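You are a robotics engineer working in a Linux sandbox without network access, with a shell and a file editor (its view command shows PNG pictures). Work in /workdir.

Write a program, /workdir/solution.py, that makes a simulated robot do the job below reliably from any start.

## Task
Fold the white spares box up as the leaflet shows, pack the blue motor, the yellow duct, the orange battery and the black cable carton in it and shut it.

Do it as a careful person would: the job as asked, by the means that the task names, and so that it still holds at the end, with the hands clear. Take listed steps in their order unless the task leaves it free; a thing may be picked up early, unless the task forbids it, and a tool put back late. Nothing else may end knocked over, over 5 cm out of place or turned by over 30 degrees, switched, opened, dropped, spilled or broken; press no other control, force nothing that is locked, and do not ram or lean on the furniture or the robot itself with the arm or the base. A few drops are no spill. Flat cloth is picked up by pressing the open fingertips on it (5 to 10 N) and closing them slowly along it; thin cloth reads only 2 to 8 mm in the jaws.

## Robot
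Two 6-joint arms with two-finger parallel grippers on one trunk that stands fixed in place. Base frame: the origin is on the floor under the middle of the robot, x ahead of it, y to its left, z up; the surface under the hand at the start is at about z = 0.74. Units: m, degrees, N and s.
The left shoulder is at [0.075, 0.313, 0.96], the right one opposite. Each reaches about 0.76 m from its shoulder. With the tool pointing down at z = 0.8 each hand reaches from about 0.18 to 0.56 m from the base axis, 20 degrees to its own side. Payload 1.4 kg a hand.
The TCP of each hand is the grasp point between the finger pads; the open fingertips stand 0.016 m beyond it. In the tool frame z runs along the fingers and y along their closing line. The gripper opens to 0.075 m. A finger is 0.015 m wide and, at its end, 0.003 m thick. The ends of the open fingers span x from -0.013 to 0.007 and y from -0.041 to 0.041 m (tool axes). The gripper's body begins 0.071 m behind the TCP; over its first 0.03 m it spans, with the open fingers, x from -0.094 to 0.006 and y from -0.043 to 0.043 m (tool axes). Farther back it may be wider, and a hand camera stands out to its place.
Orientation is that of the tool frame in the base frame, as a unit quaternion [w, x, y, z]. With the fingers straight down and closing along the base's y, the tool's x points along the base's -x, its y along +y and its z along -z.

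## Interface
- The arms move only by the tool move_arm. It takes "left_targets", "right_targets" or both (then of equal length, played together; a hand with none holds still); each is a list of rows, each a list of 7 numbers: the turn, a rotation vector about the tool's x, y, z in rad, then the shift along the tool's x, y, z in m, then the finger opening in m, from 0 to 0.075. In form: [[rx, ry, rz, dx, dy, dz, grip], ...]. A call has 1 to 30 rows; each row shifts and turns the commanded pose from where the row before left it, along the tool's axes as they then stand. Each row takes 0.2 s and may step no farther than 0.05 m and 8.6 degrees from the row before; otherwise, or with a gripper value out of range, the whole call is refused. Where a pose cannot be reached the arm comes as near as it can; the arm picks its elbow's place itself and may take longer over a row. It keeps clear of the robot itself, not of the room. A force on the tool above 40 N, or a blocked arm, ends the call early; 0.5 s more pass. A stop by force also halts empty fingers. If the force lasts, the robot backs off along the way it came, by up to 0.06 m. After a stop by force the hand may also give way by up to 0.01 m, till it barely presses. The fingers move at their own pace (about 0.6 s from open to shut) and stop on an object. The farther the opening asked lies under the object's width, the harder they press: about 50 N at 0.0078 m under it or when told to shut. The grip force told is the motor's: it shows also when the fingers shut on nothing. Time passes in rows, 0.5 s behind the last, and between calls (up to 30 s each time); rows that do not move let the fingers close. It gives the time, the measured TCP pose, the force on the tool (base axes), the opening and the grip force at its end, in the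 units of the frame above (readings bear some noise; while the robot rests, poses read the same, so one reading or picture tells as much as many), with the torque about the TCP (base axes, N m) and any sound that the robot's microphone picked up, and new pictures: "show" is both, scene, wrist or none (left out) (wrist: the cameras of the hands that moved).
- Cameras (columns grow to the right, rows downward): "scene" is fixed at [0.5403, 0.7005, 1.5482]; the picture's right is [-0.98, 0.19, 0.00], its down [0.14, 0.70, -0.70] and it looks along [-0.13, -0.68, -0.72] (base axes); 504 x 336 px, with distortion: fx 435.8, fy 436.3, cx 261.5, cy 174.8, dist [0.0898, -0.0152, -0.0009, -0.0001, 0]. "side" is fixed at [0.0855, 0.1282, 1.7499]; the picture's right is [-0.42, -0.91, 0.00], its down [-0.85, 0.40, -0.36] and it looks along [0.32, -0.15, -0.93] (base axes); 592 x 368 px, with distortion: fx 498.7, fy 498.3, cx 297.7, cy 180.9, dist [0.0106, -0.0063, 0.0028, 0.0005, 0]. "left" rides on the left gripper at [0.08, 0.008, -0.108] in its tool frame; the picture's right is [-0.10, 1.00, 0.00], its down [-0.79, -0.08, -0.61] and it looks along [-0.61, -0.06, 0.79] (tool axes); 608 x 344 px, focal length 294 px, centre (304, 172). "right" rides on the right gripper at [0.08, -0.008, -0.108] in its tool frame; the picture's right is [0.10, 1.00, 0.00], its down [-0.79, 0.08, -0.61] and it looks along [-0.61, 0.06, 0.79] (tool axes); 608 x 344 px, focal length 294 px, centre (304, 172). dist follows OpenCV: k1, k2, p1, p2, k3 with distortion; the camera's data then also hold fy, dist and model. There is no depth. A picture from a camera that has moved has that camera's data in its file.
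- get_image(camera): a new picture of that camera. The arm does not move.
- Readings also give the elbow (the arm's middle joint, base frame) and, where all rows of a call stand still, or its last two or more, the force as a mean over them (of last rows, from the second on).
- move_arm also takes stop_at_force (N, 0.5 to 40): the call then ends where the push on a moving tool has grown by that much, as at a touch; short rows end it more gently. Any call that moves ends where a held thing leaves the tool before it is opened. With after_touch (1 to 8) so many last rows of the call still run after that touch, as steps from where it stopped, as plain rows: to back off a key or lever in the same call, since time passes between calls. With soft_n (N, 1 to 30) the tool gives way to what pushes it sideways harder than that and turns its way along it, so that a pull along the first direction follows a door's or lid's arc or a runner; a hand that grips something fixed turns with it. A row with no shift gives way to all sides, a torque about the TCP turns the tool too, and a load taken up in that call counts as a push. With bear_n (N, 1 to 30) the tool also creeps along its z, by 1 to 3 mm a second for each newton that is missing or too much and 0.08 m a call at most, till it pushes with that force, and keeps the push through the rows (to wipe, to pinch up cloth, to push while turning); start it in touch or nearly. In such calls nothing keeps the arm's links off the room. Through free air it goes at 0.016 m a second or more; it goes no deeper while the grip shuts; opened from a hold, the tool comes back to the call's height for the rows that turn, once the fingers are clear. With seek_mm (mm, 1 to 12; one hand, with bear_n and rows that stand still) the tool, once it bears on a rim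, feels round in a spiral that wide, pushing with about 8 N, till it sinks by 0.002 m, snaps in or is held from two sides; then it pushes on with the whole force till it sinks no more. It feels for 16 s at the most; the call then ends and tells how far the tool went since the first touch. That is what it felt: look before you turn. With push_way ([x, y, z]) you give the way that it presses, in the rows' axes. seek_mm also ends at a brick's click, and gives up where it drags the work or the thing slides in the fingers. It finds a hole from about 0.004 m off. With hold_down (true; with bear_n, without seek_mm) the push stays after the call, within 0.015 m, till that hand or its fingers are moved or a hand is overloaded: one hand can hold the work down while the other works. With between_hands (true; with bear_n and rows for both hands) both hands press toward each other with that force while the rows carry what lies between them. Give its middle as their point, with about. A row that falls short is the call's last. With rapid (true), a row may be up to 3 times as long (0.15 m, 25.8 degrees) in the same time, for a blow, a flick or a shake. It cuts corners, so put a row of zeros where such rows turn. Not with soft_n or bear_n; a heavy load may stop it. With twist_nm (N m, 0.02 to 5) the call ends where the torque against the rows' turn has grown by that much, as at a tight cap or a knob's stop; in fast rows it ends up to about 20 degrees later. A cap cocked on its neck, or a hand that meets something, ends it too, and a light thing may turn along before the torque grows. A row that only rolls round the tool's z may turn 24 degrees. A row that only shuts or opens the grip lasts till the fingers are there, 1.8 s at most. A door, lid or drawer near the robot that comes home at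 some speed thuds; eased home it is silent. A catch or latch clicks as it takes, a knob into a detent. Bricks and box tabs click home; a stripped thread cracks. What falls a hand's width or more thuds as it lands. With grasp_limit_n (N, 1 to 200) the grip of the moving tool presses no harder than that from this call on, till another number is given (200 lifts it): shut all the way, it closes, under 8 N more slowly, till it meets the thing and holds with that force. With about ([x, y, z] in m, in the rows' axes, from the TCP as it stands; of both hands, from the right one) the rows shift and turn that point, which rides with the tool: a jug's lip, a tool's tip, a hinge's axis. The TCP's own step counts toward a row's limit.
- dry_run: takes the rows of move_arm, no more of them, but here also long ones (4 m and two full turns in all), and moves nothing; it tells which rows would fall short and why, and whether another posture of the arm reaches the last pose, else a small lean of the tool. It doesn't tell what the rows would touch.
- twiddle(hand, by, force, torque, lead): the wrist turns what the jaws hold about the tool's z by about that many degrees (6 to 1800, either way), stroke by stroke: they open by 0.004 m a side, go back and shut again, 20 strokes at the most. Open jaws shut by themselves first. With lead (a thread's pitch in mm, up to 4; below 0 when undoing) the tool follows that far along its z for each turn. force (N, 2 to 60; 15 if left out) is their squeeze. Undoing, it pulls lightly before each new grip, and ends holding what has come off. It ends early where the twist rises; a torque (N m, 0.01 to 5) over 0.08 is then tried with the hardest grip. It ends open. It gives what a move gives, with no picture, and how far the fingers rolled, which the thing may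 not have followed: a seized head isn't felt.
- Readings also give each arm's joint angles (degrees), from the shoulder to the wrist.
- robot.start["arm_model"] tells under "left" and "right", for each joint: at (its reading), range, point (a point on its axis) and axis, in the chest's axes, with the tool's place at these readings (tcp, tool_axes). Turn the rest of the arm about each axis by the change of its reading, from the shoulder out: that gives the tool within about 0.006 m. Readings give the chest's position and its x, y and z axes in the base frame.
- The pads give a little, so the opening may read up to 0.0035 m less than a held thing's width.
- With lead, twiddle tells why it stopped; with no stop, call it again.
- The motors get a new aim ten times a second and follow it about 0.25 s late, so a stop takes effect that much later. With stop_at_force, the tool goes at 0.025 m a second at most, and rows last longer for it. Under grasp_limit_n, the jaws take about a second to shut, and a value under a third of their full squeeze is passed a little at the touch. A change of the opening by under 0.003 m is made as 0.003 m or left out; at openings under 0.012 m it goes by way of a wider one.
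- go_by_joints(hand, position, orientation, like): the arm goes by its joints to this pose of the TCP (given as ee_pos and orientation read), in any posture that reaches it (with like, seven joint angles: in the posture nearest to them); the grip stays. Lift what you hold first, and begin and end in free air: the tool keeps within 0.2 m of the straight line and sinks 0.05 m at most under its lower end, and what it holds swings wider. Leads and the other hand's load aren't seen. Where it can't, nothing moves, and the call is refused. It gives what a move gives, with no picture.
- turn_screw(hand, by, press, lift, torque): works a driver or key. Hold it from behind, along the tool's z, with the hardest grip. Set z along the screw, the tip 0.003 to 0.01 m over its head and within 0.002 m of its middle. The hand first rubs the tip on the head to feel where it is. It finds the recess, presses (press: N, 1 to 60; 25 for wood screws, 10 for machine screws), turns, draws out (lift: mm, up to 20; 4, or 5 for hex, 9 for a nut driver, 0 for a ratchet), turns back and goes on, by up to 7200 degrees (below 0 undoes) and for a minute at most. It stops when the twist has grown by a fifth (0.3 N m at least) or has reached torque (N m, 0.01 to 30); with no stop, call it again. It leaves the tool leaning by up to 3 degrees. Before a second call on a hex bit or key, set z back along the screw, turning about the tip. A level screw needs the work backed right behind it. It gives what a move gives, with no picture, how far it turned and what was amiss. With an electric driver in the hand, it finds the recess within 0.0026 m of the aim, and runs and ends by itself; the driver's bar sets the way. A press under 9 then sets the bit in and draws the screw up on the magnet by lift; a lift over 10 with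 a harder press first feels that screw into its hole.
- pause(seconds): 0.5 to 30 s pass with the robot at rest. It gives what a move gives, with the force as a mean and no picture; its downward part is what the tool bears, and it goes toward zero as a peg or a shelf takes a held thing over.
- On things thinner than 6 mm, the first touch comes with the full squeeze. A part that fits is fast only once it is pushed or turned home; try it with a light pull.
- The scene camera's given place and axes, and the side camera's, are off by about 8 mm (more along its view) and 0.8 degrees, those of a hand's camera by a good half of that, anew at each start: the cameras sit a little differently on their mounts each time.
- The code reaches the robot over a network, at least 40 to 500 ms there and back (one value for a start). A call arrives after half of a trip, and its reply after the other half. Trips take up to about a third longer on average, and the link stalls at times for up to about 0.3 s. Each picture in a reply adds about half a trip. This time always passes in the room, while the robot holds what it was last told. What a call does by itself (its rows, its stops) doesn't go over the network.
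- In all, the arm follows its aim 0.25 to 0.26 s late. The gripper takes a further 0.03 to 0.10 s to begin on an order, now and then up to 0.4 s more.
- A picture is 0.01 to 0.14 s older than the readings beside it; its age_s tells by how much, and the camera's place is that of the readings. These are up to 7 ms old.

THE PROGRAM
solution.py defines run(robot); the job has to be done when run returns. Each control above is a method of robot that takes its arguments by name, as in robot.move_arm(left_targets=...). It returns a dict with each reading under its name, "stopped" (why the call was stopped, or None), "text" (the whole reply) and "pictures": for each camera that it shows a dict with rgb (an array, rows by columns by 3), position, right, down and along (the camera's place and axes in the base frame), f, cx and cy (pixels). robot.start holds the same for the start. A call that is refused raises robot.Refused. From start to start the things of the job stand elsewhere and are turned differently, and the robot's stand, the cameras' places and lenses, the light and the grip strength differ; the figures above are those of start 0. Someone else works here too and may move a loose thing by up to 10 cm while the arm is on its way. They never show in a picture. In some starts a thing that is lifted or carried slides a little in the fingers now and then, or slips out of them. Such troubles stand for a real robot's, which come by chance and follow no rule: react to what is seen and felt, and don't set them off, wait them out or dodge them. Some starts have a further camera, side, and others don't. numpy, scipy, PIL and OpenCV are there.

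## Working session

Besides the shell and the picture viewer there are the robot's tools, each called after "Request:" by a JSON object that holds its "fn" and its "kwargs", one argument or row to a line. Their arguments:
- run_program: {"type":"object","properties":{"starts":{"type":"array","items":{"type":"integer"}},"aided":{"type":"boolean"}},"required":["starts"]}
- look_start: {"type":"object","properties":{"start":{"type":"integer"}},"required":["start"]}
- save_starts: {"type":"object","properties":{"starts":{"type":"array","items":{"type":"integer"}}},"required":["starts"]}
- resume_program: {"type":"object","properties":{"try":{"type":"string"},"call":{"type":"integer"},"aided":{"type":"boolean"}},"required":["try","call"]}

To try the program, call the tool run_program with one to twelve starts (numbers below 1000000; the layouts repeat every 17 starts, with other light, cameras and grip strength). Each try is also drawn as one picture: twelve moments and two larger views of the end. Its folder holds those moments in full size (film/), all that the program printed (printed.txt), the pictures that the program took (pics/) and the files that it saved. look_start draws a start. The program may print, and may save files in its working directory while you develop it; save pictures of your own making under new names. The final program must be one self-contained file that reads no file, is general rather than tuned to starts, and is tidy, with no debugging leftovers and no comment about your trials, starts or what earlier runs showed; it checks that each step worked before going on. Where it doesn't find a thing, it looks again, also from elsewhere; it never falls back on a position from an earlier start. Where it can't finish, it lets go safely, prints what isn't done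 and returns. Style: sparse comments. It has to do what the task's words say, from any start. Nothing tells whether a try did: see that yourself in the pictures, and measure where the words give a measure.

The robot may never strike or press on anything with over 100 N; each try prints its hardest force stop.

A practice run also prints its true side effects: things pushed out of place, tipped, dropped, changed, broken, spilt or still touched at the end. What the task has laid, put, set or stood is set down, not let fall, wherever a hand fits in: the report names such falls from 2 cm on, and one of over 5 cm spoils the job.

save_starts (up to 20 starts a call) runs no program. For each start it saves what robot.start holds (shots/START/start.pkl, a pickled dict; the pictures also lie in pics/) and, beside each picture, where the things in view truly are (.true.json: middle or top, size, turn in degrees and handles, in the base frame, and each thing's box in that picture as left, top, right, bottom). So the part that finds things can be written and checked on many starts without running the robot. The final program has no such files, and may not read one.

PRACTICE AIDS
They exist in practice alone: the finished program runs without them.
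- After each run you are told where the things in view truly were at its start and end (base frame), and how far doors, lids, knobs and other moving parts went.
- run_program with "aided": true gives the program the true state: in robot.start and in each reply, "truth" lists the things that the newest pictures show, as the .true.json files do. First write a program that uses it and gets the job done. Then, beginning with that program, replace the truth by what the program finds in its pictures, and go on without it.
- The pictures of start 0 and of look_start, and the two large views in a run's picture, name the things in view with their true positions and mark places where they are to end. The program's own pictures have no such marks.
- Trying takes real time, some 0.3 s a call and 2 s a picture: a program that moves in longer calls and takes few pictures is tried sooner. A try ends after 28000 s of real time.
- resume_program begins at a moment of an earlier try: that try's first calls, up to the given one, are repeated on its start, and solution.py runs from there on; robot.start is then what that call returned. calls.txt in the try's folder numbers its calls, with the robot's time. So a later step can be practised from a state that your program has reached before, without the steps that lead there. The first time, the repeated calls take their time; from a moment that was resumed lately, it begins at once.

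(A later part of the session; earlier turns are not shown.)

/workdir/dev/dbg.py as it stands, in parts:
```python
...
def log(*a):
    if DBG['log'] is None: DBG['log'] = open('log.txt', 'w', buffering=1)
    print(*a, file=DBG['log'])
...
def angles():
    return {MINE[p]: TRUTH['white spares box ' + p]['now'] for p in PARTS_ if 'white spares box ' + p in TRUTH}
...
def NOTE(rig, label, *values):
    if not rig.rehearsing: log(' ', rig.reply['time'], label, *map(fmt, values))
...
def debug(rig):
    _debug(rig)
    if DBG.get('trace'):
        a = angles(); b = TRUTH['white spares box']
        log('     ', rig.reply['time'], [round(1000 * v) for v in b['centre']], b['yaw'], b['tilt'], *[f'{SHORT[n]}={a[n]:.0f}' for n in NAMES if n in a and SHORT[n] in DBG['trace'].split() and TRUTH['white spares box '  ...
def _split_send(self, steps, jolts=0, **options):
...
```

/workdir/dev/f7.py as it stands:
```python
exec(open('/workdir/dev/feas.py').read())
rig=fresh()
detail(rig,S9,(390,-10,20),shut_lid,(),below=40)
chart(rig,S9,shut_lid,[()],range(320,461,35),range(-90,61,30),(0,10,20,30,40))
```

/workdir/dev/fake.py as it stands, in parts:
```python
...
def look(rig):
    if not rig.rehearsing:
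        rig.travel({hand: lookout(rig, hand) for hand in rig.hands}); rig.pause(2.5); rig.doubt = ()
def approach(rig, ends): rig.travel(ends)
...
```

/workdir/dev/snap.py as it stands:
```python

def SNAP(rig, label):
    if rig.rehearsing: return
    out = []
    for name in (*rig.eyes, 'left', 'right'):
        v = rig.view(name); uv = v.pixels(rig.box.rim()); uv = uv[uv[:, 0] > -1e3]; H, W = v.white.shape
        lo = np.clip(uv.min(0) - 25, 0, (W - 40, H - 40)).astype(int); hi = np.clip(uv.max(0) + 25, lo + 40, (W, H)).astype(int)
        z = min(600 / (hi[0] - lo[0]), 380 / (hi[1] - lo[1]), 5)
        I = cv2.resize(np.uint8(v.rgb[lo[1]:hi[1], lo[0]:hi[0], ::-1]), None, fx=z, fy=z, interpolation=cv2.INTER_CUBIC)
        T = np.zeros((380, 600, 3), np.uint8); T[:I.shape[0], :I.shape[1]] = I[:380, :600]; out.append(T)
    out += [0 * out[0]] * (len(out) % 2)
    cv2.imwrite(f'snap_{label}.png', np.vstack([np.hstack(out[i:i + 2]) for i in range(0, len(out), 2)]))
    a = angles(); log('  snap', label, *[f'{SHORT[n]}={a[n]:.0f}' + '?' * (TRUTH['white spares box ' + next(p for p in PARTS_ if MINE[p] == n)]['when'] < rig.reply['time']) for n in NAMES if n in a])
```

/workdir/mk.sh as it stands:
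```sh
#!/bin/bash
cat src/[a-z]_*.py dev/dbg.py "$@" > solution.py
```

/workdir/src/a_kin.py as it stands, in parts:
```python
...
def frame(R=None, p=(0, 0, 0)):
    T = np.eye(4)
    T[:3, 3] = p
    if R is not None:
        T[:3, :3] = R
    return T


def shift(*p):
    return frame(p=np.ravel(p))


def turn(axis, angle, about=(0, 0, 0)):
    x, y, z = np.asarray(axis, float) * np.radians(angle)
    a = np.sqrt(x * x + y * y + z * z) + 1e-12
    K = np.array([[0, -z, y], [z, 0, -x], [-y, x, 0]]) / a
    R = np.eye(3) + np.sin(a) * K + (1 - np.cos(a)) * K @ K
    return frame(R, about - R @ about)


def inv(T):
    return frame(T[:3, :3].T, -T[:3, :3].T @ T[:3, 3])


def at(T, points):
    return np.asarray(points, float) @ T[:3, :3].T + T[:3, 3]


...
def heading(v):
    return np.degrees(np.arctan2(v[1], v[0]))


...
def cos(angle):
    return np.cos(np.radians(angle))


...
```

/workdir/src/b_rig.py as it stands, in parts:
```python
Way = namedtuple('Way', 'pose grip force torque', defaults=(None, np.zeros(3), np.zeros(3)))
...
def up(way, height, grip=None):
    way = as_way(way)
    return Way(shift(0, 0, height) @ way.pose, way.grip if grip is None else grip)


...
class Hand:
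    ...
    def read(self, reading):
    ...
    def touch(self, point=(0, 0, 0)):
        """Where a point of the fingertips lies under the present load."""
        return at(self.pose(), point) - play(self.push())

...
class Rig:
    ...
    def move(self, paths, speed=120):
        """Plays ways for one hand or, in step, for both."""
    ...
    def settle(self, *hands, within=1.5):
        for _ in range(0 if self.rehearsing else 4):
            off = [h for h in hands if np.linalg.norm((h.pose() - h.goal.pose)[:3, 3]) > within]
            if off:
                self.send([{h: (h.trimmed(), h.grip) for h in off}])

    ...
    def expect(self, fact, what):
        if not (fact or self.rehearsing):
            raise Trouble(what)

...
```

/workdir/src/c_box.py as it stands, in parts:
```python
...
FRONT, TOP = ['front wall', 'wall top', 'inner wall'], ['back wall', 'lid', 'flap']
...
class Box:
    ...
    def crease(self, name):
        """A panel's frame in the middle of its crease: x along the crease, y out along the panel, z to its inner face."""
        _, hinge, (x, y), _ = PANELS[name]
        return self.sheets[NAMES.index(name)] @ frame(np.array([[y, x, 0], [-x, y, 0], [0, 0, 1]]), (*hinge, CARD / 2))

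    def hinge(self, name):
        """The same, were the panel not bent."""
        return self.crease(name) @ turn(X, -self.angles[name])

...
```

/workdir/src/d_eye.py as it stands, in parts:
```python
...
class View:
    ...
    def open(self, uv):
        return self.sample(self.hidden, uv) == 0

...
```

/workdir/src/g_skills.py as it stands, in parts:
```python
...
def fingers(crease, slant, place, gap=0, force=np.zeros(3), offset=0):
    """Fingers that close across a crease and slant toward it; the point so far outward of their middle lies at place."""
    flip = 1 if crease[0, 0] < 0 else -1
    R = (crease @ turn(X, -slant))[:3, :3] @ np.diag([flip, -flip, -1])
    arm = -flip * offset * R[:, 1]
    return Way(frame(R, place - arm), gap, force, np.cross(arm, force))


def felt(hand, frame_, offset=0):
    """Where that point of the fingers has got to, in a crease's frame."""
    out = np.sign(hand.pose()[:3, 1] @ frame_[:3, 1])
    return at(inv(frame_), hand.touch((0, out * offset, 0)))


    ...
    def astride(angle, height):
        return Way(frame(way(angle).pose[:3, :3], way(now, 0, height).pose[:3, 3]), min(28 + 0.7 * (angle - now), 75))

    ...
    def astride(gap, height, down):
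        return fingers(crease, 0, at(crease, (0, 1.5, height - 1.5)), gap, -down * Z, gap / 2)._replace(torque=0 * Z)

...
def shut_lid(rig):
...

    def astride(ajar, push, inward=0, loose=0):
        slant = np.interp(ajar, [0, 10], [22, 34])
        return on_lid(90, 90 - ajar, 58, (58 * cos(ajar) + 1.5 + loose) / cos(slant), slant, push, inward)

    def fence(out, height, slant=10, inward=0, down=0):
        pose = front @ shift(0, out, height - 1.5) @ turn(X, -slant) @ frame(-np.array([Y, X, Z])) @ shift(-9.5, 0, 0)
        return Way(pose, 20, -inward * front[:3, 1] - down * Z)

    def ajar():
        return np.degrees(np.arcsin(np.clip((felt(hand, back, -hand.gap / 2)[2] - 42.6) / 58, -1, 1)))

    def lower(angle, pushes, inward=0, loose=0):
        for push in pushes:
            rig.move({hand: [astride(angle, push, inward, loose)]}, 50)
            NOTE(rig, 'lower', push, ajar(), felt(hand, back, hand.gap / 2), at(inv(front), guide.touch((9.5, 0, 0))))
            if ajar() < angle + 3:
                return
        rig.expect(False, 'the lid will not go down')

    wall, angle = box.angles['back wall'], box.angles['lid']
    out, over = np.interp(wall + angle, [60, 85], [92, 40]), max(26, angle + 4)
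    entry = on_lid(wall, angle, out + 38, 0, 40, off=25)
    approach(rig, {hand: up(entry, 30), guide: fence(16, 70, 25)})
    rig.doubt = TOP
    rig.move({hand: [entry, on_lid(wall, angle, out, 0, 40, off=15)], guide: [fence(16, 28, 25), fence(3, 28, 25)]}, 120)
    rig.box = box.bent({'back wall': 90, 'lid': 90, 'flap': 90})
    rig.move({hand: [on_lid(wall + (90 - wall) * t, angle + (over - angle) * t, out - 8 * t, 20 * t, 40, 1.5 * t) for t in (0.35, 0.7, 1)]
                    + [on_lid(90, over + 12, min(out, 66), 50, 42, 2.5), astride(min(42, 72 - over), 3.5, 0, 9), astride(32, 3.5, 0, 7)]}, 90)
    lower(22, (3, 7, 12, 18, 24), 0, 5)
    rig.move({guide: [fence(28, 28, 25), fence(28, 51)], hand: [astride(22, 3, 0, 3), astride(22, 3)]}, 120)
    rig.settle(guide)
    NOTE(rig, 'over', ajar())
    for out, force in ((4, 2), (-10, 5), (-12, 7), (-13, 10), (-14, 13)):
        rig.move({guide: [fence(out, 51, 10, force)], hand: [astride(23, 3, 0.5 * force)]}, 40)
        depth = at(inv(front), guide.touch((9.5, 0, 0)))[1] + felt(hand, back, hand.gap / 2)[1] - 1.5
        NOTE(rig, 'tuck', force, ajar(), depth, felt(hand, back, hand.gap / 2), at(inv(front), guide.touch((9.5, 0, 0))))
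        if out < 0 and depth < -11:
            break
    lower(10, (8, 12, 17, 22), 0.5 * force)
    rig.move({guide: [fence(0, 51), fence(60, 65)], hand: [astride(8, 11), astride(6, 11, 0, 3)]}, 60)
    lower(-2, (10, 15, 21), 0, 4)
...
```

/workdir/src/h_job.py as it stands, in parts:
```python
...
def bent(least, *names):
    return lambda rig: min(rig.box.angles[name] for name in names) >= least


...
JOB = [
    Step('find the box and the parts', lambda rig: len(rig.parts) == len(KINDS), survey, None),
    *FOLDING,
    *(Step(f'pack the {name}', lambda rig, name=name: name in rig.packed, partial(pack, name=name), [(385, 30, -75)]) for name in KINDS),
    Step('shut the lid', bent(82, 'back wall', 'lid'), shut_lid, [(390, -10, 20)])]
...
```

```bash
cd /workdir && export OMP_NUM_THREADS=1 OPENBLAS_NUM_THREADS=1 && sed -i "s/{SHORT\[n\]}={a\[n\]:.0f}' for n in NAMES if n in a and SHORT/{SHORT[n]}={a[n]:.1f}' for n in NAMES if n in a and SHORT/" dev/dbg.py && cat > dev/e.py <<'EOF'
DBG.update(most=2)
def shut_lid(rig):
    box, hand, guide = rig.box, rig.left, rig.right
    back, front = box.hinge('back wall'), box.hinge('front wall')
    if rig.rehearsing: return

    def on_lid(wall, angle, out, gap, slant, push=0, inward=0, off=0):
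        lid = box.bent({'back wall': wall, 'lid': angle}).crease('lid')
        top = fingers(back, slant, at(lid, (0, out, -1.5 - off)), gap, push * lid[:3, 2], -gap / 2)
        rear = fingers(back, slant, 0 * Z, gap, -inward * back[:3, 1], gap / 2)
        return top._replace(force=top.force + rear.force, torque=top.torque + rear.torque)
    def fence(out, height, slant=10, inward=0, down=0):
        pose = front @ shift(0, out, height - 1.5) @ turn(X, -slant) @ frame(-np.array([Y, X, Z])) @ shift(-9.5, 0, 0)
        return Way(pose, 20, -inward * front[:3, 1] - down * Z)
    wall, angle = box.angles['back wall'], box.angles['lid']
    out, over = 92, 26
    entry = on_lid(wall, angle, out + 38, 0, 40, off=25)
    approach(rig, {hand: up(entry, 30), guide: fence(16, 70, 25)})
    rig.doubt = TOP
    rig.move({hand: [entry, on_lid(wall, angle, out, 0, 40, off=15)], guide: [fence(16, 28, 25), fence(3, 28, 25)]}, 120)
    rig.box = box.bent({'back wall': 90, 'lid': 90, 'flap': 90})
    rig.move({hand: [on_lid(wall + (90 - wall) * t, angle + (over - angle) * t, out - 8 * t, 0, 40, 1.5 * t) for t in (0.35, 0.7, 1)] + [on_lid(90, 38, 84, 0, 30, 2.5)]}, 90)
    SNAP(rig, 'before')
    DBG.update(trace='LS RS LB RB BW LID LW RW left', split=1)
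    rig.move({hand: [on_lid(90, a, 84, 0, 30, 3) for a in range(42, 70, 3)]}, 30)
    SNAP(rig, 'jam')
    log('back up')
    DBG.update(split=3)
    rig.move({hand: [on_lid(90, 42, 84, 0, 30, 2)]}, 100)
    log('leaning back')
    rig.move({hand: [on_lid(w, a, 84, 0, 30, 3) for w, a in ((86, 46), (86, 55), (86, 60), (86, 65), (86, 72))]}, 40)
    log('back up')
    rig.move({hand: [on_lid(90, 42, 84, 0, 30, 2)]}, 100)
    log('fast')
    rig.move({hand: [on_lid(90, 72, 84, 0, 30, 3)]}, 200)
    raise SystemExit
JOB[-1] = JOB[-1]._replace(skill=shut_lid)
EOF
./mk.sh dev/snap.py dev/e.py
```

```text
(no output)
```

Request:
{"fn": "resume_program", "kwargs": {
  "try": "059_start0",
  "call": 792,
  "aided": true
}}

```text
start 0: the program ran to its end; ended at 1052 s after 32 calls; force stops 0; side effects: kit box lid is still touched; kit box flap is still touched; picture: runs/063_start0/film.png
truly, at the start (base frame, m): white spares box middle [0.442, 0.069, 0.741], turned 101.0 degrees; blue motor middle [0.34, 0.307, 0.754], turned -18.0 degrees; white spares box inside top [0.44, 0.069, 0.743], turned 101.0 degrees; yellow duct middle [0.546, 0.265, 0.753], turned 122.0 degrees; orange battery middle [0.26, -0.199, 0.75], turned -120.0 degrees; black cable carton middle [0.348, -0.211, 0.749], turned -78.0 degrees; white spares box left lid wing middle [0.309, -0.071, 0.741], turned to 0.0 degrees (shut 90.0, open 0.0); white spares box left back ear middle [0.387, -0.066, 0.741], turned to 0.0 degrees (shut 90.0, open 0.0); spinner nut middle [0.315, 0.505, 0.749], turned -90.0 degrees; white spares box left side middle [0.465, -0.051, 0.741], turned to 0.0 degrees (shut 90.0, open 0.0); white spares box lid middle [0.29, 0.04, 0.741],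 turned to -0.0 degrees (shut 90.0, open 0.0); white spares box lid flap middle [0.221, 0.026, 0.741], turned to 0.0 degrees (shut 90.0, open 0.0); guard ring nut middle [0.31, 0.585, 0.746], turned -90.0 degrees; white spares box back wall middle [0.363, 0.054, 0.741], turned to -0.0 degrees (shut 90.0, open 0.0); desk fan motor middle [0.31, 0.67, 0.778], turned -90.0 degrees; white spares box left front ear middle [0.545, -0.035, 0.741], turned to -0.0 degrees (shut 90.0, open 0.0)
truly, at the end (base frame, m): white spares box wall top middle [0.383, -0.051, 0.783], turned to 83.1 degrees (shut 90.0, open 0.0); white spares box front wall middle [0.382, -0.055, 0.762], turned to 89.3 degrees (shut 90.0, open 0.0); white spares box inner wall middle [0.383, -0.047, 0.763], turned to 95.8 degrees (shut 90.0, open 0.0); white spares box lid flap middle [0.382, -0.054, 0.799], turned to 53.1 degrees (shut 90.0, open 0.0); white spares box lid middle [0.385, 0.011, 0.796], turned to 75.4 degrees (shut 90.0, open 0.0); white spares box back wall middle [0.388, 0.064, 0.762], turned to 90.5 degrees (shut 90.0, open 0.0); white spares box left lid wing middle [0.288, 0.009, 0.782], turned to 90.4 degrees (shut 90.0, open 0.0); white spares box right lid wing middle [0.482, 0.001, 0.782], turned to 90.9 degrees (shut 90.0, open 0.0); white spares box left side middle [0.284, 0.009, 0.762], turned to 91.3 degrees (shut 90.0, open 0.0); white spares box right side middle [0.486, 0.0, 0.762], turned to 91.5 degrees (shut 90.0, open 0.0); spares box leaflet middle [0.725, 0.081, 0.873], turned -87.0 degrees
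truly, parts that move: white spares box left lid wing turns from 90 (shut) to 0 (open) degrees: 0 at the start, 0 to 90.4 on the way, 90.4 at the end; white spares box left back ear turns from 90 (shut) to 0 (open) degrees: 0 at the start, 0 to 90.3 on the way, 90.3 at the end; white spares box left side turns from 90 (shut) to 0 (open) degrees: 0 at the start, 0 to 91.3 on the way, 91.3 at the end; white spares box lid turns from 90 (shut) to 0 (open) degrees: -0 at the start, -0 to 75.4 on the way, 75.4 at the end; white spares box lid flap turns from 90 (shut) to 0 (open) degrees: 0 at the start, 0 to 55.3 on the way, 53.1 at the end; white spares box back wall turns from 90 (shut) to 0 (open) degrees: -0 at the start, -0 to 90.6 on the way, 90.5 at the end; white spares box left front ear turns from 90 (shut) to 0 (open) degrees: -0 at the start, -0 to -0 on the way, -0 at the end; white spares box right lid wing turns from 90 (shut) to 0 (open) degrees: 90.9 at the start, 90.9 to 90.9 on the way, 90.9 at the end
debug stop
```

```bash
cd /workdir; cut -c1-150 runs/063*/log.txt | tail -n +4 | head -90
```

```text
      1034.9 [385, 5, 742] -2.0 1 LS=91.3 RS=91.5 BW=90.6 LID=43.2 LW=90.4 [ 0.1 -3.4 -3.5]
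      1035.8 [385, 5, 743] -2.0 2 LS=91.3 RS=91.5 BW=90.6 LID=44.1 LW=90.4 [-0.  -3.5 -3.7]
      1036.6 [385, 5, 743] -2.0 2 LS=91.3 RS=91.5 BW=90.6 LID=47.0 LW=90.4 [-0.  -3.5 -4. ]
      1037.5 [385, 5, 742] -2.0 0 LS=91.3 RS=91.5 BW=90.6 LID=50.9 LW=90.4 [-0.  -3.4 -3.5]
      1038.4 [385, 4, 742] -2.0 0 LS=91.3 RS=91.5 BW=90.6 LID=53.5 LW=90.4 [-0.  -3.5 -4. ]
      1039.2 [385, 4, 741] -2.0 0 LS=91.3 RS=91.5 BW=90.6 LID=56.7 LW=90.4 [-0.1 -3.3 -4.1]
      1040.1 [385, 4, 741] -2.0 0 LS=91.3 RS=91.5 BW=90.6 LID=59.0 LW=90.4 [-0.  -3.4 -4.2]
      1041.0 [385, 4, 741] -2.0 0 LS=91.3 RS=91.5 BW=90.6 LID=62.8 LW=90.4 [-0.  -3.2 -4.1]
      1041.9 [385, 4, 741] -2.0 0 LS=91.3 RS=91.5 BW=90.6 LID=65.6 LW=90.4 [-0.1 -3.2 -3.9]
      1042.8 [385, 4, 741] -2.0 0 LS=91.3 RS=91.5 BW=90.6 LID=67.9 LW=90.4 [-0.  -3.8 -4.8]
      1043.7 [385, 4, 741] -2.0 0 LS=91.3 RS=91.5 BW=90.6 LID=71.8 LW=90.4 [-0.1 -3.4 -4.6]
  snap jam LS=91 RS=92 LF=90? RF=90? LB=90? RB=90? FW=89 WT=83 IW=96 BW=91 LID=72 LW=90 RW=91 FL=55
back up
      1046.0 [385, 4, 741] -2.0 0 LS=91.3 RS=91.5 BW=84.0 LID=54.6 LW=90.4 RW=90.9 [-0.   0.6  2.3]
leaning back
      1047.3 [385, 4, 741] -2.0 0 LS=91.3 RS=91.5 BW=87.5 LID=57.9 LW=90.4 RW=90.9 [-0.2 -2.  -2.6]
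      1048.5 [385, 4, 741] -2.0 0 LS=91.3 RS=91.5 BW=90.2 LID=68.7 LW=90.4 RW=90.9 [ 0.1 -1.9 -3.8]
      1049.4 [385, 4, 741] -2.0 0 LS=91.3 RS=91.5 BW=90.6 LID=71.8 LW=90.4 RW=90.9 [ 0.1 -1.9 -3.7]
back up
      1050.5 [385, 4, 741] -2.0 0 LS=91.3 RS=91.5 BW=84.0 LID=55.2 LW=90.4 RW=90.9 [0.1 1.4 2.7]
fast
      1051.6 [385, 4, 741] -2.0 0 LS=91.3 RS=91.5 BW=90.5 LID=75.4 LW=90.4 RW=90.9 [ 0.2 -2.2 -4.2]
>> debug stop
```

```bash
cd /workdir; ls runs/062_start0/film runs/062_start0/pics | head -50; tail -30 runs/062_start0/calls.txt
```

```text
runs/062_start0/film:
00_1021s.png
01_1021s.png
02_1025s.png
03_1025s.png
04_1042s.png
05_1042s.png
06_1052s.png
07_1052s.png
08_1083s.png
09_1083s.png
10_1084s.png
11_1084s.png

runs/062_start0/pics:
851_scene.json
851_scene.png
852_side.json
852_side.png
853_left.json
853_left.png
854_right.json
854_right.png
869_scene.json
869_scene.png
870_side.json
870_side.png
871_left.json
871_left.png
872_right.json
872_right.png
879_scene.json
879_scene.png
880_side.json
880_side.png
881_left.json
881_left.png
882_right.json
882_right.png
906_scene.json
906_scene.png
907_side.json
907_side.png
908_left.json
908_left.png
909_right.json
909_right.png
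823 1052.0 s get_image
824 1052.2 s get_image
825 1052.5 s get_image
826 1053.9 s move_arm
827 1054.7 s move_arm
828 1056.5 s move_arm
829 1058.3 s move_arm
830 1059.6 s move_arm
831 1060.9 s move_arm
832 1062.2 s move_arm
833 1063.5 s move_arm
834 1065.1 s move_arm
835 1066.0 s move_arm
836 1067.1 s move_arm
837 1068.2 s move_arm
838 1069.3 s move_arm
839 1070.2 s move_arm
840 1071.1 s move_arm
841 1072.3 s move_arm
842 1073.3 s move_arm
843 1074.8 s move_arm
844 1075.7 s move_arm
845 1076.8 s move_arm
846 1077.8 s move_arm
847 1082.0 s move_arm
848 1083.2 s pause
849 1083.3 s get_image
850 1083.6 s get_image
851 1083.9 s get_image
852 1084.2 s get_image
```

```bash
cd /workdir && export OMP_NUM_THREADS=1 OPENBLAS_NUM_THREADS=1 && python3 - <<'EOF'
s=open('src/g_skills.py').read()
s=s[:s.index("    def astride(ajar, push, inward=0, loose=0):")]+'''    def astride(ajar, push, inward=0, loose=0):
        slant = np.interp(ajar, [0, 10], [22, 34]) - loose
        return on_lid(90, 90 - ajar, 58, min((58 * cos(ajar) + 1.5 + loose) / cos(slant), 75), slant, push, inward)

    def fence(out, height, slant=10, inward=0):
        pose = front @ shift(0, out, height - 1.5) @ turn(X, -slant) @ frame(-np.array([Y, X, Z])) @ shift(-9.5, 0, 0)
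        return Way(pose, 20, -inward * front[:3, 1])

    def lower(ajar, pushes, inward=0, loose=0):
        for push in pushes:
            rig.move({hand: [astride(ajar, push, inward, loose)]}, 50)
            _, y, z = felt(hand, back, -hand.gap / 2)
            NOTE(rig, 'lower', push, heading([-y, z - 42.6]), felt(hand, back, hand.gap / 2), at(inv(front), guide.touch((9.5, 0, 0))))
            if heading([-y, z - 42.6]) < ajar + 3:
                return
        rig.expect(False, 'the lid will not go down')

    wall, angle = box.angles['back wall'], box.angles['lid']
    out, over = np.interp(wall + angle, [60, 85], [92, 40]), max(26, angle + 4)
    entry = on_lid(wall, angle, out + 38, 0, 40, off=25)
    approach(rig, {hand: up(entry, 30), guide: fence(16, 70, 25)})
    rig.doubt = TOP
    rig.move({hand: [entry, on_lid(wall, angle, out, 0, 40, off=15)], guide: [fence(16, 28, 25), fence(3, 28, 25)]}, 120)
    rig.box = box.bent({'back wall': 90, 'lid': 90, 'flap': 90})
    rig.move({hand: [on_lid(wall + (90 - wall) * t, angle + (over - angle) * t, out + (min(out, 72) - out) * t, 60 * t * t, 40, 1.5 * t)
                     for t in (0.35, 0.7, 1)] + [on_lid(90, max(over + 4, 48), 58, 75, min(30, 74 - over), 3.5)]}, 90)
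    lower(22, (3, 6, 10), 0, 15)
    rig.move({guide: [fence(28, 28, 25), fence(28, 51, 25), fence(28, 51)], hand: [astride(22, 3, 0, loose) for loose in (15, 8, 0)]}, 120)
    rig.settle(guide)
    for out, force in ((4, 2), (-10, 5), (-12, 7), (-13, 10), (-14, 13)):
        rig.move({guide: [fence(out, 51, 10, force)], hand: [astride(22, 3, 0.5 * force)]}, 40)
        depth = at(inv(front), guide.touch((9.5, 0, 0)))[1] + felt(hand, back, hand.gap / 2)[1] - 1.5
        NOTE(rig, 'tuck', force, depth, felt(hand, back, -hand.gap / 2), felt(hand, back, hand.gap / 2), at(inv(front), guide.touch((9.5, 0, 0))))
        if out < 0 and depth < -10:
            break
    lower(10, (8, 12, 17, 22), 0.5 * force)
    rig.move({guide: [fence(0, 51), fence(60, 65)], hand: [astride(8, 11), astride(6, 11, 0, 4)]}, 60)
    lower(-2, (10, 15, 21), 0, 6)
    rig.move({hand: [astride(-2, 0, 0, 8), up(astride(-2, 0, 0, 10), 70)]}, 80)
    look(rig)
'''
open('src/g_skills.py','w').write(s)
EOF
cat > dev/e.py <<'EOF'
DBG.update(most=2)
_rf = shut_lid
def shut_lid(rig, *a):
    if not rig.rehearsing: DBG.update(trace='LB BW LID FL left right', split=3)
    try: _rf(rig, *a)
    finally: DBG.update(trace='', split=0)
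JOB[-1] = JOB[-1]._replace(skill=shut_lid)
EOF
./mk.sh; python3 dev/f7.py; ./mk.sh dev/snap.py dev/e.py
```

```text
shut_lid (390, -10, 20) ()
    cl:68 left box 31.3 ('palm', 'flap')
      yaw 0          yaw 10         yaw 20         yaw 30         yaw 40        ys [-90, -60, -30, 0, 30, 60]
 320  # 8 . . . .    # # # # 3 .    3 3 3 3 3 3    3 3 3 3 3 3    . . . . . .
 355  # # 4 . . .    # # # # # 2    # # # # # #    3 3 3 3 3 3    . . . . . .
 390  # # 8 . . .    # # # # # 8    # # # # # #    # # # # # #    3 3 3 3 3 3
 425  # # # 4 . .    # # # # # #    # # # # # #    # # # # # #    9 9 6 . . .
 460  . 2 # 8 . .    4 # # # # #    # # # # # #    # # # # . .    . . . . . .
    [('an arm would come @shut_lid:1676', 30), ('the right hand can@shut_lid:1684', 16), ('the right hand can@approach:45', 13), ('the right hand can@shut_lid:1681', 6), ('an arm would come @approach:45', 6)]
```

Request:
{"fn": "resume_program", "kwargs": {
  "try": "059_start0",
  "call": 792,
  "aided": true
}}

```text
start 0: the program ran to its end; ended at 1092 s after 68 calls; force stops 1, the hardest at 40 N; side effects: none; picture: runs/064_start0/film.png
truly, at the start (base frame, m): white spares box middle [0.442, 0.069, 0.741], turned 101.0 degrees; blue motor middle [0.34, 0.307, 0.754], turned -18.0 degrees; white spares box inside top [0.44, 0.069, 0.743], turned 101.0 degrees; yellow duct middle [0.546, 0.265, 0.753], turned 122.0 degrees; orange battery middle [0.26, -0.199, 0.75], turned -120.0 degrees; black cable carton middle [0.348, -0.211, 0.749], turned -78.0 degrees; white spares box left lid wing middle [0.309, -0.071, 0.741], turned to 0.0 degrees (shut 90.0, open 0.0); white spares box left back ear middle [0.387, -0.066, 0.741], turned to 0.0 degrees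 (shut 90.0, open 0.0); spinner nut middle [0.315, 0.505, 0.749], turned -90.0 degrees; white spares box left side middle [0.465, -0.051, 0.741], turned to 0.0 degrees (shut 90.0, open 0.0); white spares box lid middle [0.29, 0.04, 0.741], turned to -0.0 degrees (shut 90.0, open 0.0); white spares box lid flap middle [0.221, 0.026, 0.741], turned to 0.0 degrees (shut 90.0, open 0.0); guard ring nut middle [0.31, 0.585, 0.746], turned -90.0 degrees; white spares box back wall middle [0.363, 0.054, 0.741], turned to -0.0 degrees (shut 90.0, open 0.0); desk fan motor middle [0.31, 0.67, 0.778], turned -90.0 degrees; white spares box left front ear middle [0.545, -0.035, 0.741], turned to -0.0 degrees (shut 90.0, open 0.0)
truly, at the end (base frame, m): white spares box inside top [0.396, -0.017, 0.743], turned 19.0 degrees; white spares box wall top middle [0.415, -0.072, 0.783], turned to 83.3 degrees (shut 90.0, open 0.0); white spares box front wall middle [0.416, -0.075, 0.762], turned to 89.3 degrees (shut 90.0, open 0.0); white spares box left side middle [0.301, -0.052, 0.762], turned to 91.3 degrees (shut 90.0, open 0.0); white spares box inner wall middle [0.414, -0.068, 0.763], turned to 95.7 degrees (shut 90.0, open 0.0); white spares box left lid wing middle [0.303, -0.045, 0.766], turned to 90.1 degrees (shut 90.0, open 0.0); white spares box lid flap middle [0.412, -0.064, 0.763], turned to 84.6 degrees (shut 90.0, open 0.0); white spares box back wall middle [0.377, 0.038, 0.762], turned to 87.0 degrees (shut 90.0, open 0.0); white spares box lid middle [0.394, -0.012, 0.781], turned to 94.8 degrees (shut 90.0, open 0.0); white spares box right side middle [0.492, 0.014, 0.762], turned to 91.5 degrees (shut 90.0, open 0.0); spinner nut middle [0.315, 0.505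, 0.749], turned -90.0 degrees; front guard middle [0.465, 0.545, 0.767], turned -90.0 degrees; guard ring nut middle [0.31, 0.585, 0.746], turned -90.0 degrees; spares box leaflet middle [0.725, 0.081, 0.873], turned -87.0 degrees
truly, parts that move: white spares box left lid wing turns from 90 (shut) to 0 (open) degrees: 0 at the start, 0 to 90.4 on the way, 90.1 at the end; white spares box left back ear turns from 90 (shut) to 0 (open) degrees: 0 at the start, 0 to 92 on the way, 89.4 at the end; white spares box left side turns from 90 (shut) to 0 (open) degrees: 0 at the start, 0 to 91.3 on the way, 91.3 at the end; white spares box lid turns from 90 (shut) to 0 (open) degrees: -0 at the start, -0 to 94.8 on the way, 94.8 at the end; white spares box lid flap turns from 90 (shut) to 0 (open) degrees: 0 at the start, 0 to 128.6 on the way, 84.6 at the end; white spares box back wall turns from 90 (shut) to 0 (open) degrees: -0 at the start, -0 to 90.8 on the way, 87 at the end; white spares box left front ear turns from 90 (shut) to 0 (open) degrees: -0 at the start, -0 to 89.5 on the way, 89.5 at the end; white spares box right lid wing turns from 90 (shut) to 0 (open) degrees: 90.9 at the start, 90.6 to 90.9 on the way, 90.6 at the end
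Trying to shut the lid: the lid will not go down.
debug stop
```

```bash
cd /workdir; cut -c1-150 runs/064*/log.txt | tail -n +11 | head -90
```

```text
      1054.2 [395, -6, 741] 21.0 0 BW=33.6 LID=7.8 FL=55.2 [ 0.9 -3.8 -4.4] [ 0.3 -0.1  0.6]
      1055.1 [394, -4, 741] 21.0 0 BW=33.7 LID=7.8 FL=55.2 [ 1.1 -2.6 -2.9] [0.2 0.3 0.2]
      1056.4 [394, -4, 741] 21.0 0 BW=50.9 LID=10.7 FL=55.2 [ 0.1 -0.8 -0.5] [0.2 0.2 0.5]
      1057.7 [394, -4, 741] 21.0 0 BW=72.8 LID=14.6 FL=55.2 [ 1.1 -3.3 -2.5] [0.2 0.1 0.6]
      1058.9 [394, -4, 741] 21.0 0 LB=90.3 BW=90.6 LID=28.7 FL=55.2 [ 1.4 -4.5 -4. ] [0.2 0.1 0.6]
      1060.0 [395, -4, 741] 21.0 0 LB=90.3 BW=90.6 LID=50.9 FL=55.2 [ 0.6 -1.8 -5.5] [0.3 0.2 0.8]
      1061.1 [395, -4, 741] 21.0 0 LB=90.3 BW=90.6 LID=69.3 FL=55.2 [ 0.1 -0.3 -4.8] [0.3 0.2 0.8]
  1061.1 lower 3 22.1 [ 0.2  9.7 41.4] [ 2.9 -0.3 25.2]
      1062.4 [394, -4, 741] 21.0 0 LB=90.3 BW=90.5 LID=70.7 FL=55.1 [-0.1  1.2 -0. ] [ 0.1 -0.7  0.2]
      1063.5 [395, -5, 741] 21.0 0 LB=90.3 BW=90.6 LID=70.4 FL=55.1 [ 0.7 -1.3 -2.7] [ 0.1 -1.3  2. ]
      1064.4 [395, -5, 741] 21.0 0 LB=90.3 BW=90.6 LID=70.4 FL=55.1 [ 0.6 -1.2 -2.6] [ 0.4 -1.7  3. ]
      1065.2 [395, -5, 741] 21.0 0 LB=90.3 BW=90.6 LID=70.4 FL=55.1 [ 0.6 -1.  -2.4] [-0.2  0.4 -1. ]
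      1066.5 [395, -5, 741] 21.0 0 LB=90.3 BW=90.5 LID=70.4 FL=57.3 [ 0.7 -1.3 -1.9] [-0.5  2.7 -2.7]
      1067.5 [395, -5, 741] 21.0 0 LB=90.3 BW=90.6 LID=69.9 FL=62.7 [ 0.9 -1.9 -2.5] [-0.9  3.7 -2.4]
  1067.5 tuck 2 12.7 [ -0.  -49.8  62.7] [-0.8  5.7 25.7] [ 0.8  8.5 47.9]
      1068.7 [396, -7, 741] 20.0 0 LB=90.3 BW=90.6 LID=65.0 FL=97.6 [ 2.2 -5.1 -5.5] [-2.   5.8 -0.8]
  1068.7 tuck 5 -3.2 [  0.4 -49.   67.5] [-0.6  5.5 29.8] [ 0.7 -7.2 46.5]
      1069.6 [396, -7, 741] 20.0 0 LB=90.3 BW=90.7 LID=64.5 FL=101.2 [ 2.6 -6.4 -5.8] [-2.7  7.5 -0.7]
  1069.6 tuck 7 -5.5 [  0.5 -48.6  67.9] [-0.6  5.6 30.4] [ 0.2 -9.6 46.7]
      1070.7 [396, -7, 741] 20.0 0 LB=92.0 BW=90.8 LID=63.6 FL=107.3 [ 3.5 -8.6 -6.9] [-3.7  9.9 -0.6]
  1070.7 tuck 10 -9.3 [  0.5 -48.2  69. ] [-0.6  5.8 31.2] [ -0.4 -13.5  47.9]
      1071.8 [396, -10, 741] 20.0 0 LB=91.0 BW=89.3 LID=63.5 FL=128.6 [ 3.9 -9.7 -6.9] [-4.4 10.6 -0.2]
  1071.8 tuck 13 -23.1 [  0.4 -50.1  71.4] [-0.4  3.4 33. ] [ -0.5 -25.   50.4]
      1073.6 [397, -10, 741] 20.0 0 LB=91.0 BW=90.6 LID=65.8 FL=123.8 [  5.2 -15.1 -18.5] [-5.  10.7  1.6]
  1073.6 lower 8 24.2 [-1.4  5.  24.8] [ -0.8 -19.8  44.2]
      1074.5 [397, -10, 741] 20.0 0 LB=91.0 BW=90.6 LID=66.3 FL=123.1 [  5.3 -15.6 -23.1] [-5.1 10.7  1.9]
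  1074.5 lower 12 23.5 [-1.6  5.3 23.7] [ -0.9 -19.4  43. ]
      1075.5 [397, -10, 741] 20.0 0 LB=91.0 BW=90.6 LID=66.4 FL=123.0 [  5.3 -15.6 -28. ] [-5.1 10.7  1.9]
  1075.5 lower 17 22.4 [-2.5  6.1 22.4] [ -1.  -19.3  42.9]
      1076.6 [397, -10, 741] 20.0 0 LB=91.0 BW=90.6 LID=66.4 FL=123.0 [  5.1 -15.4 -32.7] [-5.1 10.7  1.9]
  1076.6 lower 22 19.9 [-3.9  7.  20.1] [ -1.  -19.3  42.9]
>> Trying to shut the lid: the lid will not go down.
  ! stopped 1080.2 stopped in row 2 (left hand): the force on the tool passed its limit at 40 N (the readings are from after the stop); the
  1090.9 look [391.9 -23.9  18. ] share 0.74 off [ 1.9 -1.  -0.3] BW 86/87 LID 96/95 FL 70/85
>> debug stop
```

```bash
cd /workdir && ls && wc -l src/*.py && cat mk.sh && cat dev/e.py && cat dev/dbg.py
```

```text
bak
dev
log.txt
mk.sh
old
pics
runs
shots
solution.py
src
start0
v
  163 src/a_kin.py
  346 src/b_rig.py
  127 src/c_box.py
  160 src/d_eye.py
  153 src/e_room.py
  212 src/f_survey.py
  532 src/g_skills.py
  254 src/h_job.py
 1947 total
#!/bin/bash
cat src/[a-z]_*.py dev/dbg.py "$@" > solution.py
DBG.update(most=2)
_rf = shut_lid
def shut_lid(rig, *a):
    if not rig.rehearsing: DBG.update(trace='LB BW LID FL left right', split=3)
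    try: _rf(rig, *a)
    finally: DBG.update(trace='', split=0)
JOB[-1] = JOB[-1]._replace(skill=shut_lid)

import pickle, os, sys, glob, time as _time
np.set_printoptions(precision=1, suppress=True, linewidth=200)
PARTS_ = ['left side', 'right side', 'left front ear', 'right front ear', 'left back ear', 'right back ear', 'front wall', 'wall top', 'inner wall', 'back wall', 'lid', 'left lid wing', 'right lid wing', 'lid flap']
MINE = {p: p.replace('lid wing', 'wing').replace('lid flap', 'flap') for p in PARTS_}
SHORT = dict(zip(MINE.values(), 'LS RS LF RF LB RB FW WT IW BW LID LW RW FL'.split()))
TRUTH = {}; WHY = []; SCORES = {}; ROUGH = {}; STEPS = []; DBG = dict(calls=0, log=None, cheat=False)
def log(*a):
    if DBG['log'] is None: DBG['log'] = open('log.txt', 'w', buffering=1)
    print(*a, file=DBG['log'])
_print = print
def print(*a, file=None, **k):
    _print(*a, file=file, **k)
    if file is None: log('>>', *a)
def note(reply):
    for t in reply.get('truth') or []: TRUTH[t['name']] = dict(t, when=reply['time'])
def debug(rig):
    r = rig.reply; note(r)
    for line in r['text'].splitlines():
        if any(w in line for w in ('sound', 'heard', 'short by', 'thud')): log('  !', r['time'], line[:160])
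    if r['stopped']: log("  ! stopped", r['time'], r["stopped"][:120])
def angles():
    return {MINE[p]: TRUTH['white spares box ' + p]['now'] for p in PARTS_ if 'white spares box ' + p in TRUTH}
def true_box():
    b = TRUTH['white spares box']
    return Box(spot(b['centre'][0] * 1000, b['centre'][1] * 1000, b['yaw']), angles())
def pack_views(views):
    return [(v.name, v.picture, [(q, g) for h, q, g in v.arms]) for v in views]
def fmt(v):
    if isinstance(v, Hand): return v.name
    if isinstance(v, (tuple, list)): return '(' + ' '.join(map(fmt, v)) + ')'
    if isinstance(v, (float, np.floating)): return f'{v:.2f}' if abs(v) <= 1 else f'{v:.1f}'
    return str(v)
def NOTE(rig, label, *values):
    if not rig.rehearsing: log(' ', rig.reply['time'], label, *map(fmt, values))
def PRESSED(rig, presses):
    if not rig.rehearsing: NOTE(rig, 'pressed', *[h.touch() - w.pose[:3, 3] for h, w in presses.items()])
class _P(pickle.Pickler):
    def persistent_id(s, o):
        if o is DBG.get('robot'): return 'robot'
        if isinstance(o, type) and globals().get(o.__name__) is o and o.__name__ in ('Rig', 'Hand', 'Way', 'Box', 'Room', 'Part', 'View'): return o.__name__
class _U(pickle.Unpickler):
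    def persistent_load(s, k): return DBG.get('robot') if k == 'robot' else globals()[k]
def save(name, thing):
    with open(name, 'wb') as f: _P(f).dump(thing)
def load(name):
    with open(name, 'rb') as f: return _U(f).load()
def key(r): return '%07.1f_%d' % (r['time'], round(1e4 * sum(r['left_ee_pos']) + 3e4 * sum(r['right_ee_pos'])))
def SURVEY(rig, views):
    save('survey.pkl', dict(start=rig.robot.start, views=pack_views(views), truth=TRUTH))
def MARK(rig):
    if rig.stage:
        save(f'state_{key(rig.reply)}.pkl', (rig, TRUTH))
        if DBG.get('stage') != rig.stage: log('==', rig.reply['time'], 'stage', rig.stage, JOB[rig.stage].what, '| cpu', round(_time.process_time()))
        if rig.stage == 1 and 'white spares box' in TRUTH and DBG.get('stage') != 1:
            DBG['gauge'] = rig.gauge = rig.box.pose @ inv(true_box().pose)
            log('  box', where(rig.box.pose), 'off', where(rig.box.pose) - where(true_box().pose), 'near/right', rig.room.near, rig.room.right, SCORES)
            for n, p in rig.parts.items():
                if n in TRUTH: log('  ', n, where(p.pose), 'off', p.pose[:2, 3] - at(rig.gauge, 1000 * np.array(TRUTH[n]['centre']))[:2], 0 if p.round else round(wrap(where(p.pose)[2] - TRUTH[n]['yaw'], 180)))
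        DBG['stage'] = rig.stage
        if rig.stage >= DBG.get('stop', 99): raise SystemExit
def RESUMED(robot):
    DBG['robot'] = robot; note(robot.start)
    if robot.start['time'] > 0:
        rig, truth = load(min(sorted(glob.glob('/workdir/runs/*/state_*_*.pkl'))[::-1], key=lambda f: np.abs(np.array(f[:-4].split('_')[-2:], float) - np.array(key(robot.start).split('_'), float)) @ (20, 1))); TRUTH.update(truth); DBG['stage'] = -1; rig.fixed = getattr(rig, 'fixed', ROLLED if rig.stage > 5 else ())
    else:
        rig = Rig(robot); rig.reply = robot.start
    return rig
def LOOKED(rig, views, guess, box, share):
    t = rig.reply['time']
    for v in views: note(dict(truth=getattr(v, 'truth', None), time=t))
    rig.swept = []
    save('look_%07.1f.pkl' % t, (rig, pack_views(views), guess, box, TRUTH))
    text = f'  {t} look {where(box.pose)} share {share:.2f}'
    if 'white spares box' in TRUTH and hasattr(rig, 'gauge'):
        true = true_box(); true = true.moved(rig.gauge @ true.pose); a = angles()
        fresh = lambda n: any(TRUTH.get('white spares box ' + p, {}).get('when', -9) >= t - 0.1 for p in PARTS_ if MINE[p] == n)
        text += f' off {where(inv(true.pose) @ box.pose)} ' + ' '.join(f'{SHORT[n]} {box.angles[n]:.0f}/{a.get(n, np.nan):.0f}' + '?' * (not fresh(n)) for n in box.angles if n in rig.doubt or abs(box.angles[n] - a.get(n, 0)) > 3)
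        if DBG['cheat'] and (np.abs(where(inv(true.pose) @ box.pose)).max() > 4 or any(fresh(n) and abs(box.angles[n] - a[n]) > 4 for n in a)):
            box = (true if np.abs(where(inv(true.pose) @ box.pose)).max() > 4 else box).bent(box.angles | {n: a[n] for n in a if fresh(n)}); text += ' CHEAT'
    else:
        text += ' ' + ' '.join(f'{SHORT[n]} {box.angles[n]:.0f}' for n in box.angles if n in rig.doubt or abs(box.angles[n] - guess.angles[n]) > 3)
    log(text)
    return box
def PEEKED(rig, views):
    t = rig.reply['time']; rig.swept = []
    save('peek_%07.1f.pkl' % t, (rig, pack_views(views), rig.box, rig.box, TRUTH))
    if 'white spares box' in TRUTH and hasattr(rig, 'gauge'):
        off = where(inv(rig.gauge @ true_box().pose) @ rig.box.pose)
        if np.abs(off).max() > 4: log('  ', t, 'PEEK box off', off)
_view = Rig.view
def _view_with_truth(self, name, picture=None):
    if picture is None:
        r = self.robot.get_image(camera=name); note(dict(r, time=self.reply['time'])); picture = r['pictures'][name]
    return _view(self, name, picture)
Rig.view = _view_with_truth
_run = run
def run(robot):
    try: _run(robot)
    except SystemExit: print('debug stop')
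    except Exception:
        import traceback; log(traceback.format_exc()); raise
_debug, _send = debug, Rig.send
def debug(rig):
    _debug(rig)
    if DBG.get('trace'):
        a = angles(); b = TRUTH['white spares box']
        log('     ', rig.reply['time'], [round(1000 * v) for v in b['centre']], b['yaw'], b['tilt'], *[f'{SHORT[n]}={a[n]:.1f}' for n in NAMES if n in a and SHORT[n] in DBG['trace'].split() and TRUTH['white spares box ' + next(p for p in PARTS_ if MINE[p] == n)]['when'] == rig.reply['time']], *[h.push() for h in rig.hands if h.name in DBG['trace']])
def _split_send(self, steps, jolts=0, **options):
    n = DBG.get('split') or 10 ** 6
    for i in range(0, len(steps), n): _send(self, steps[i:i + n], jolts, **options)
Rig.send = _split_send
_MARK = MARK
def MARK(rig):
    _MARK(rig); DBG['marks'] = DBG.get('marks', 0) + 1
    if DBG['marks'] > DBG.get('most', 999): raise SystemExit
```

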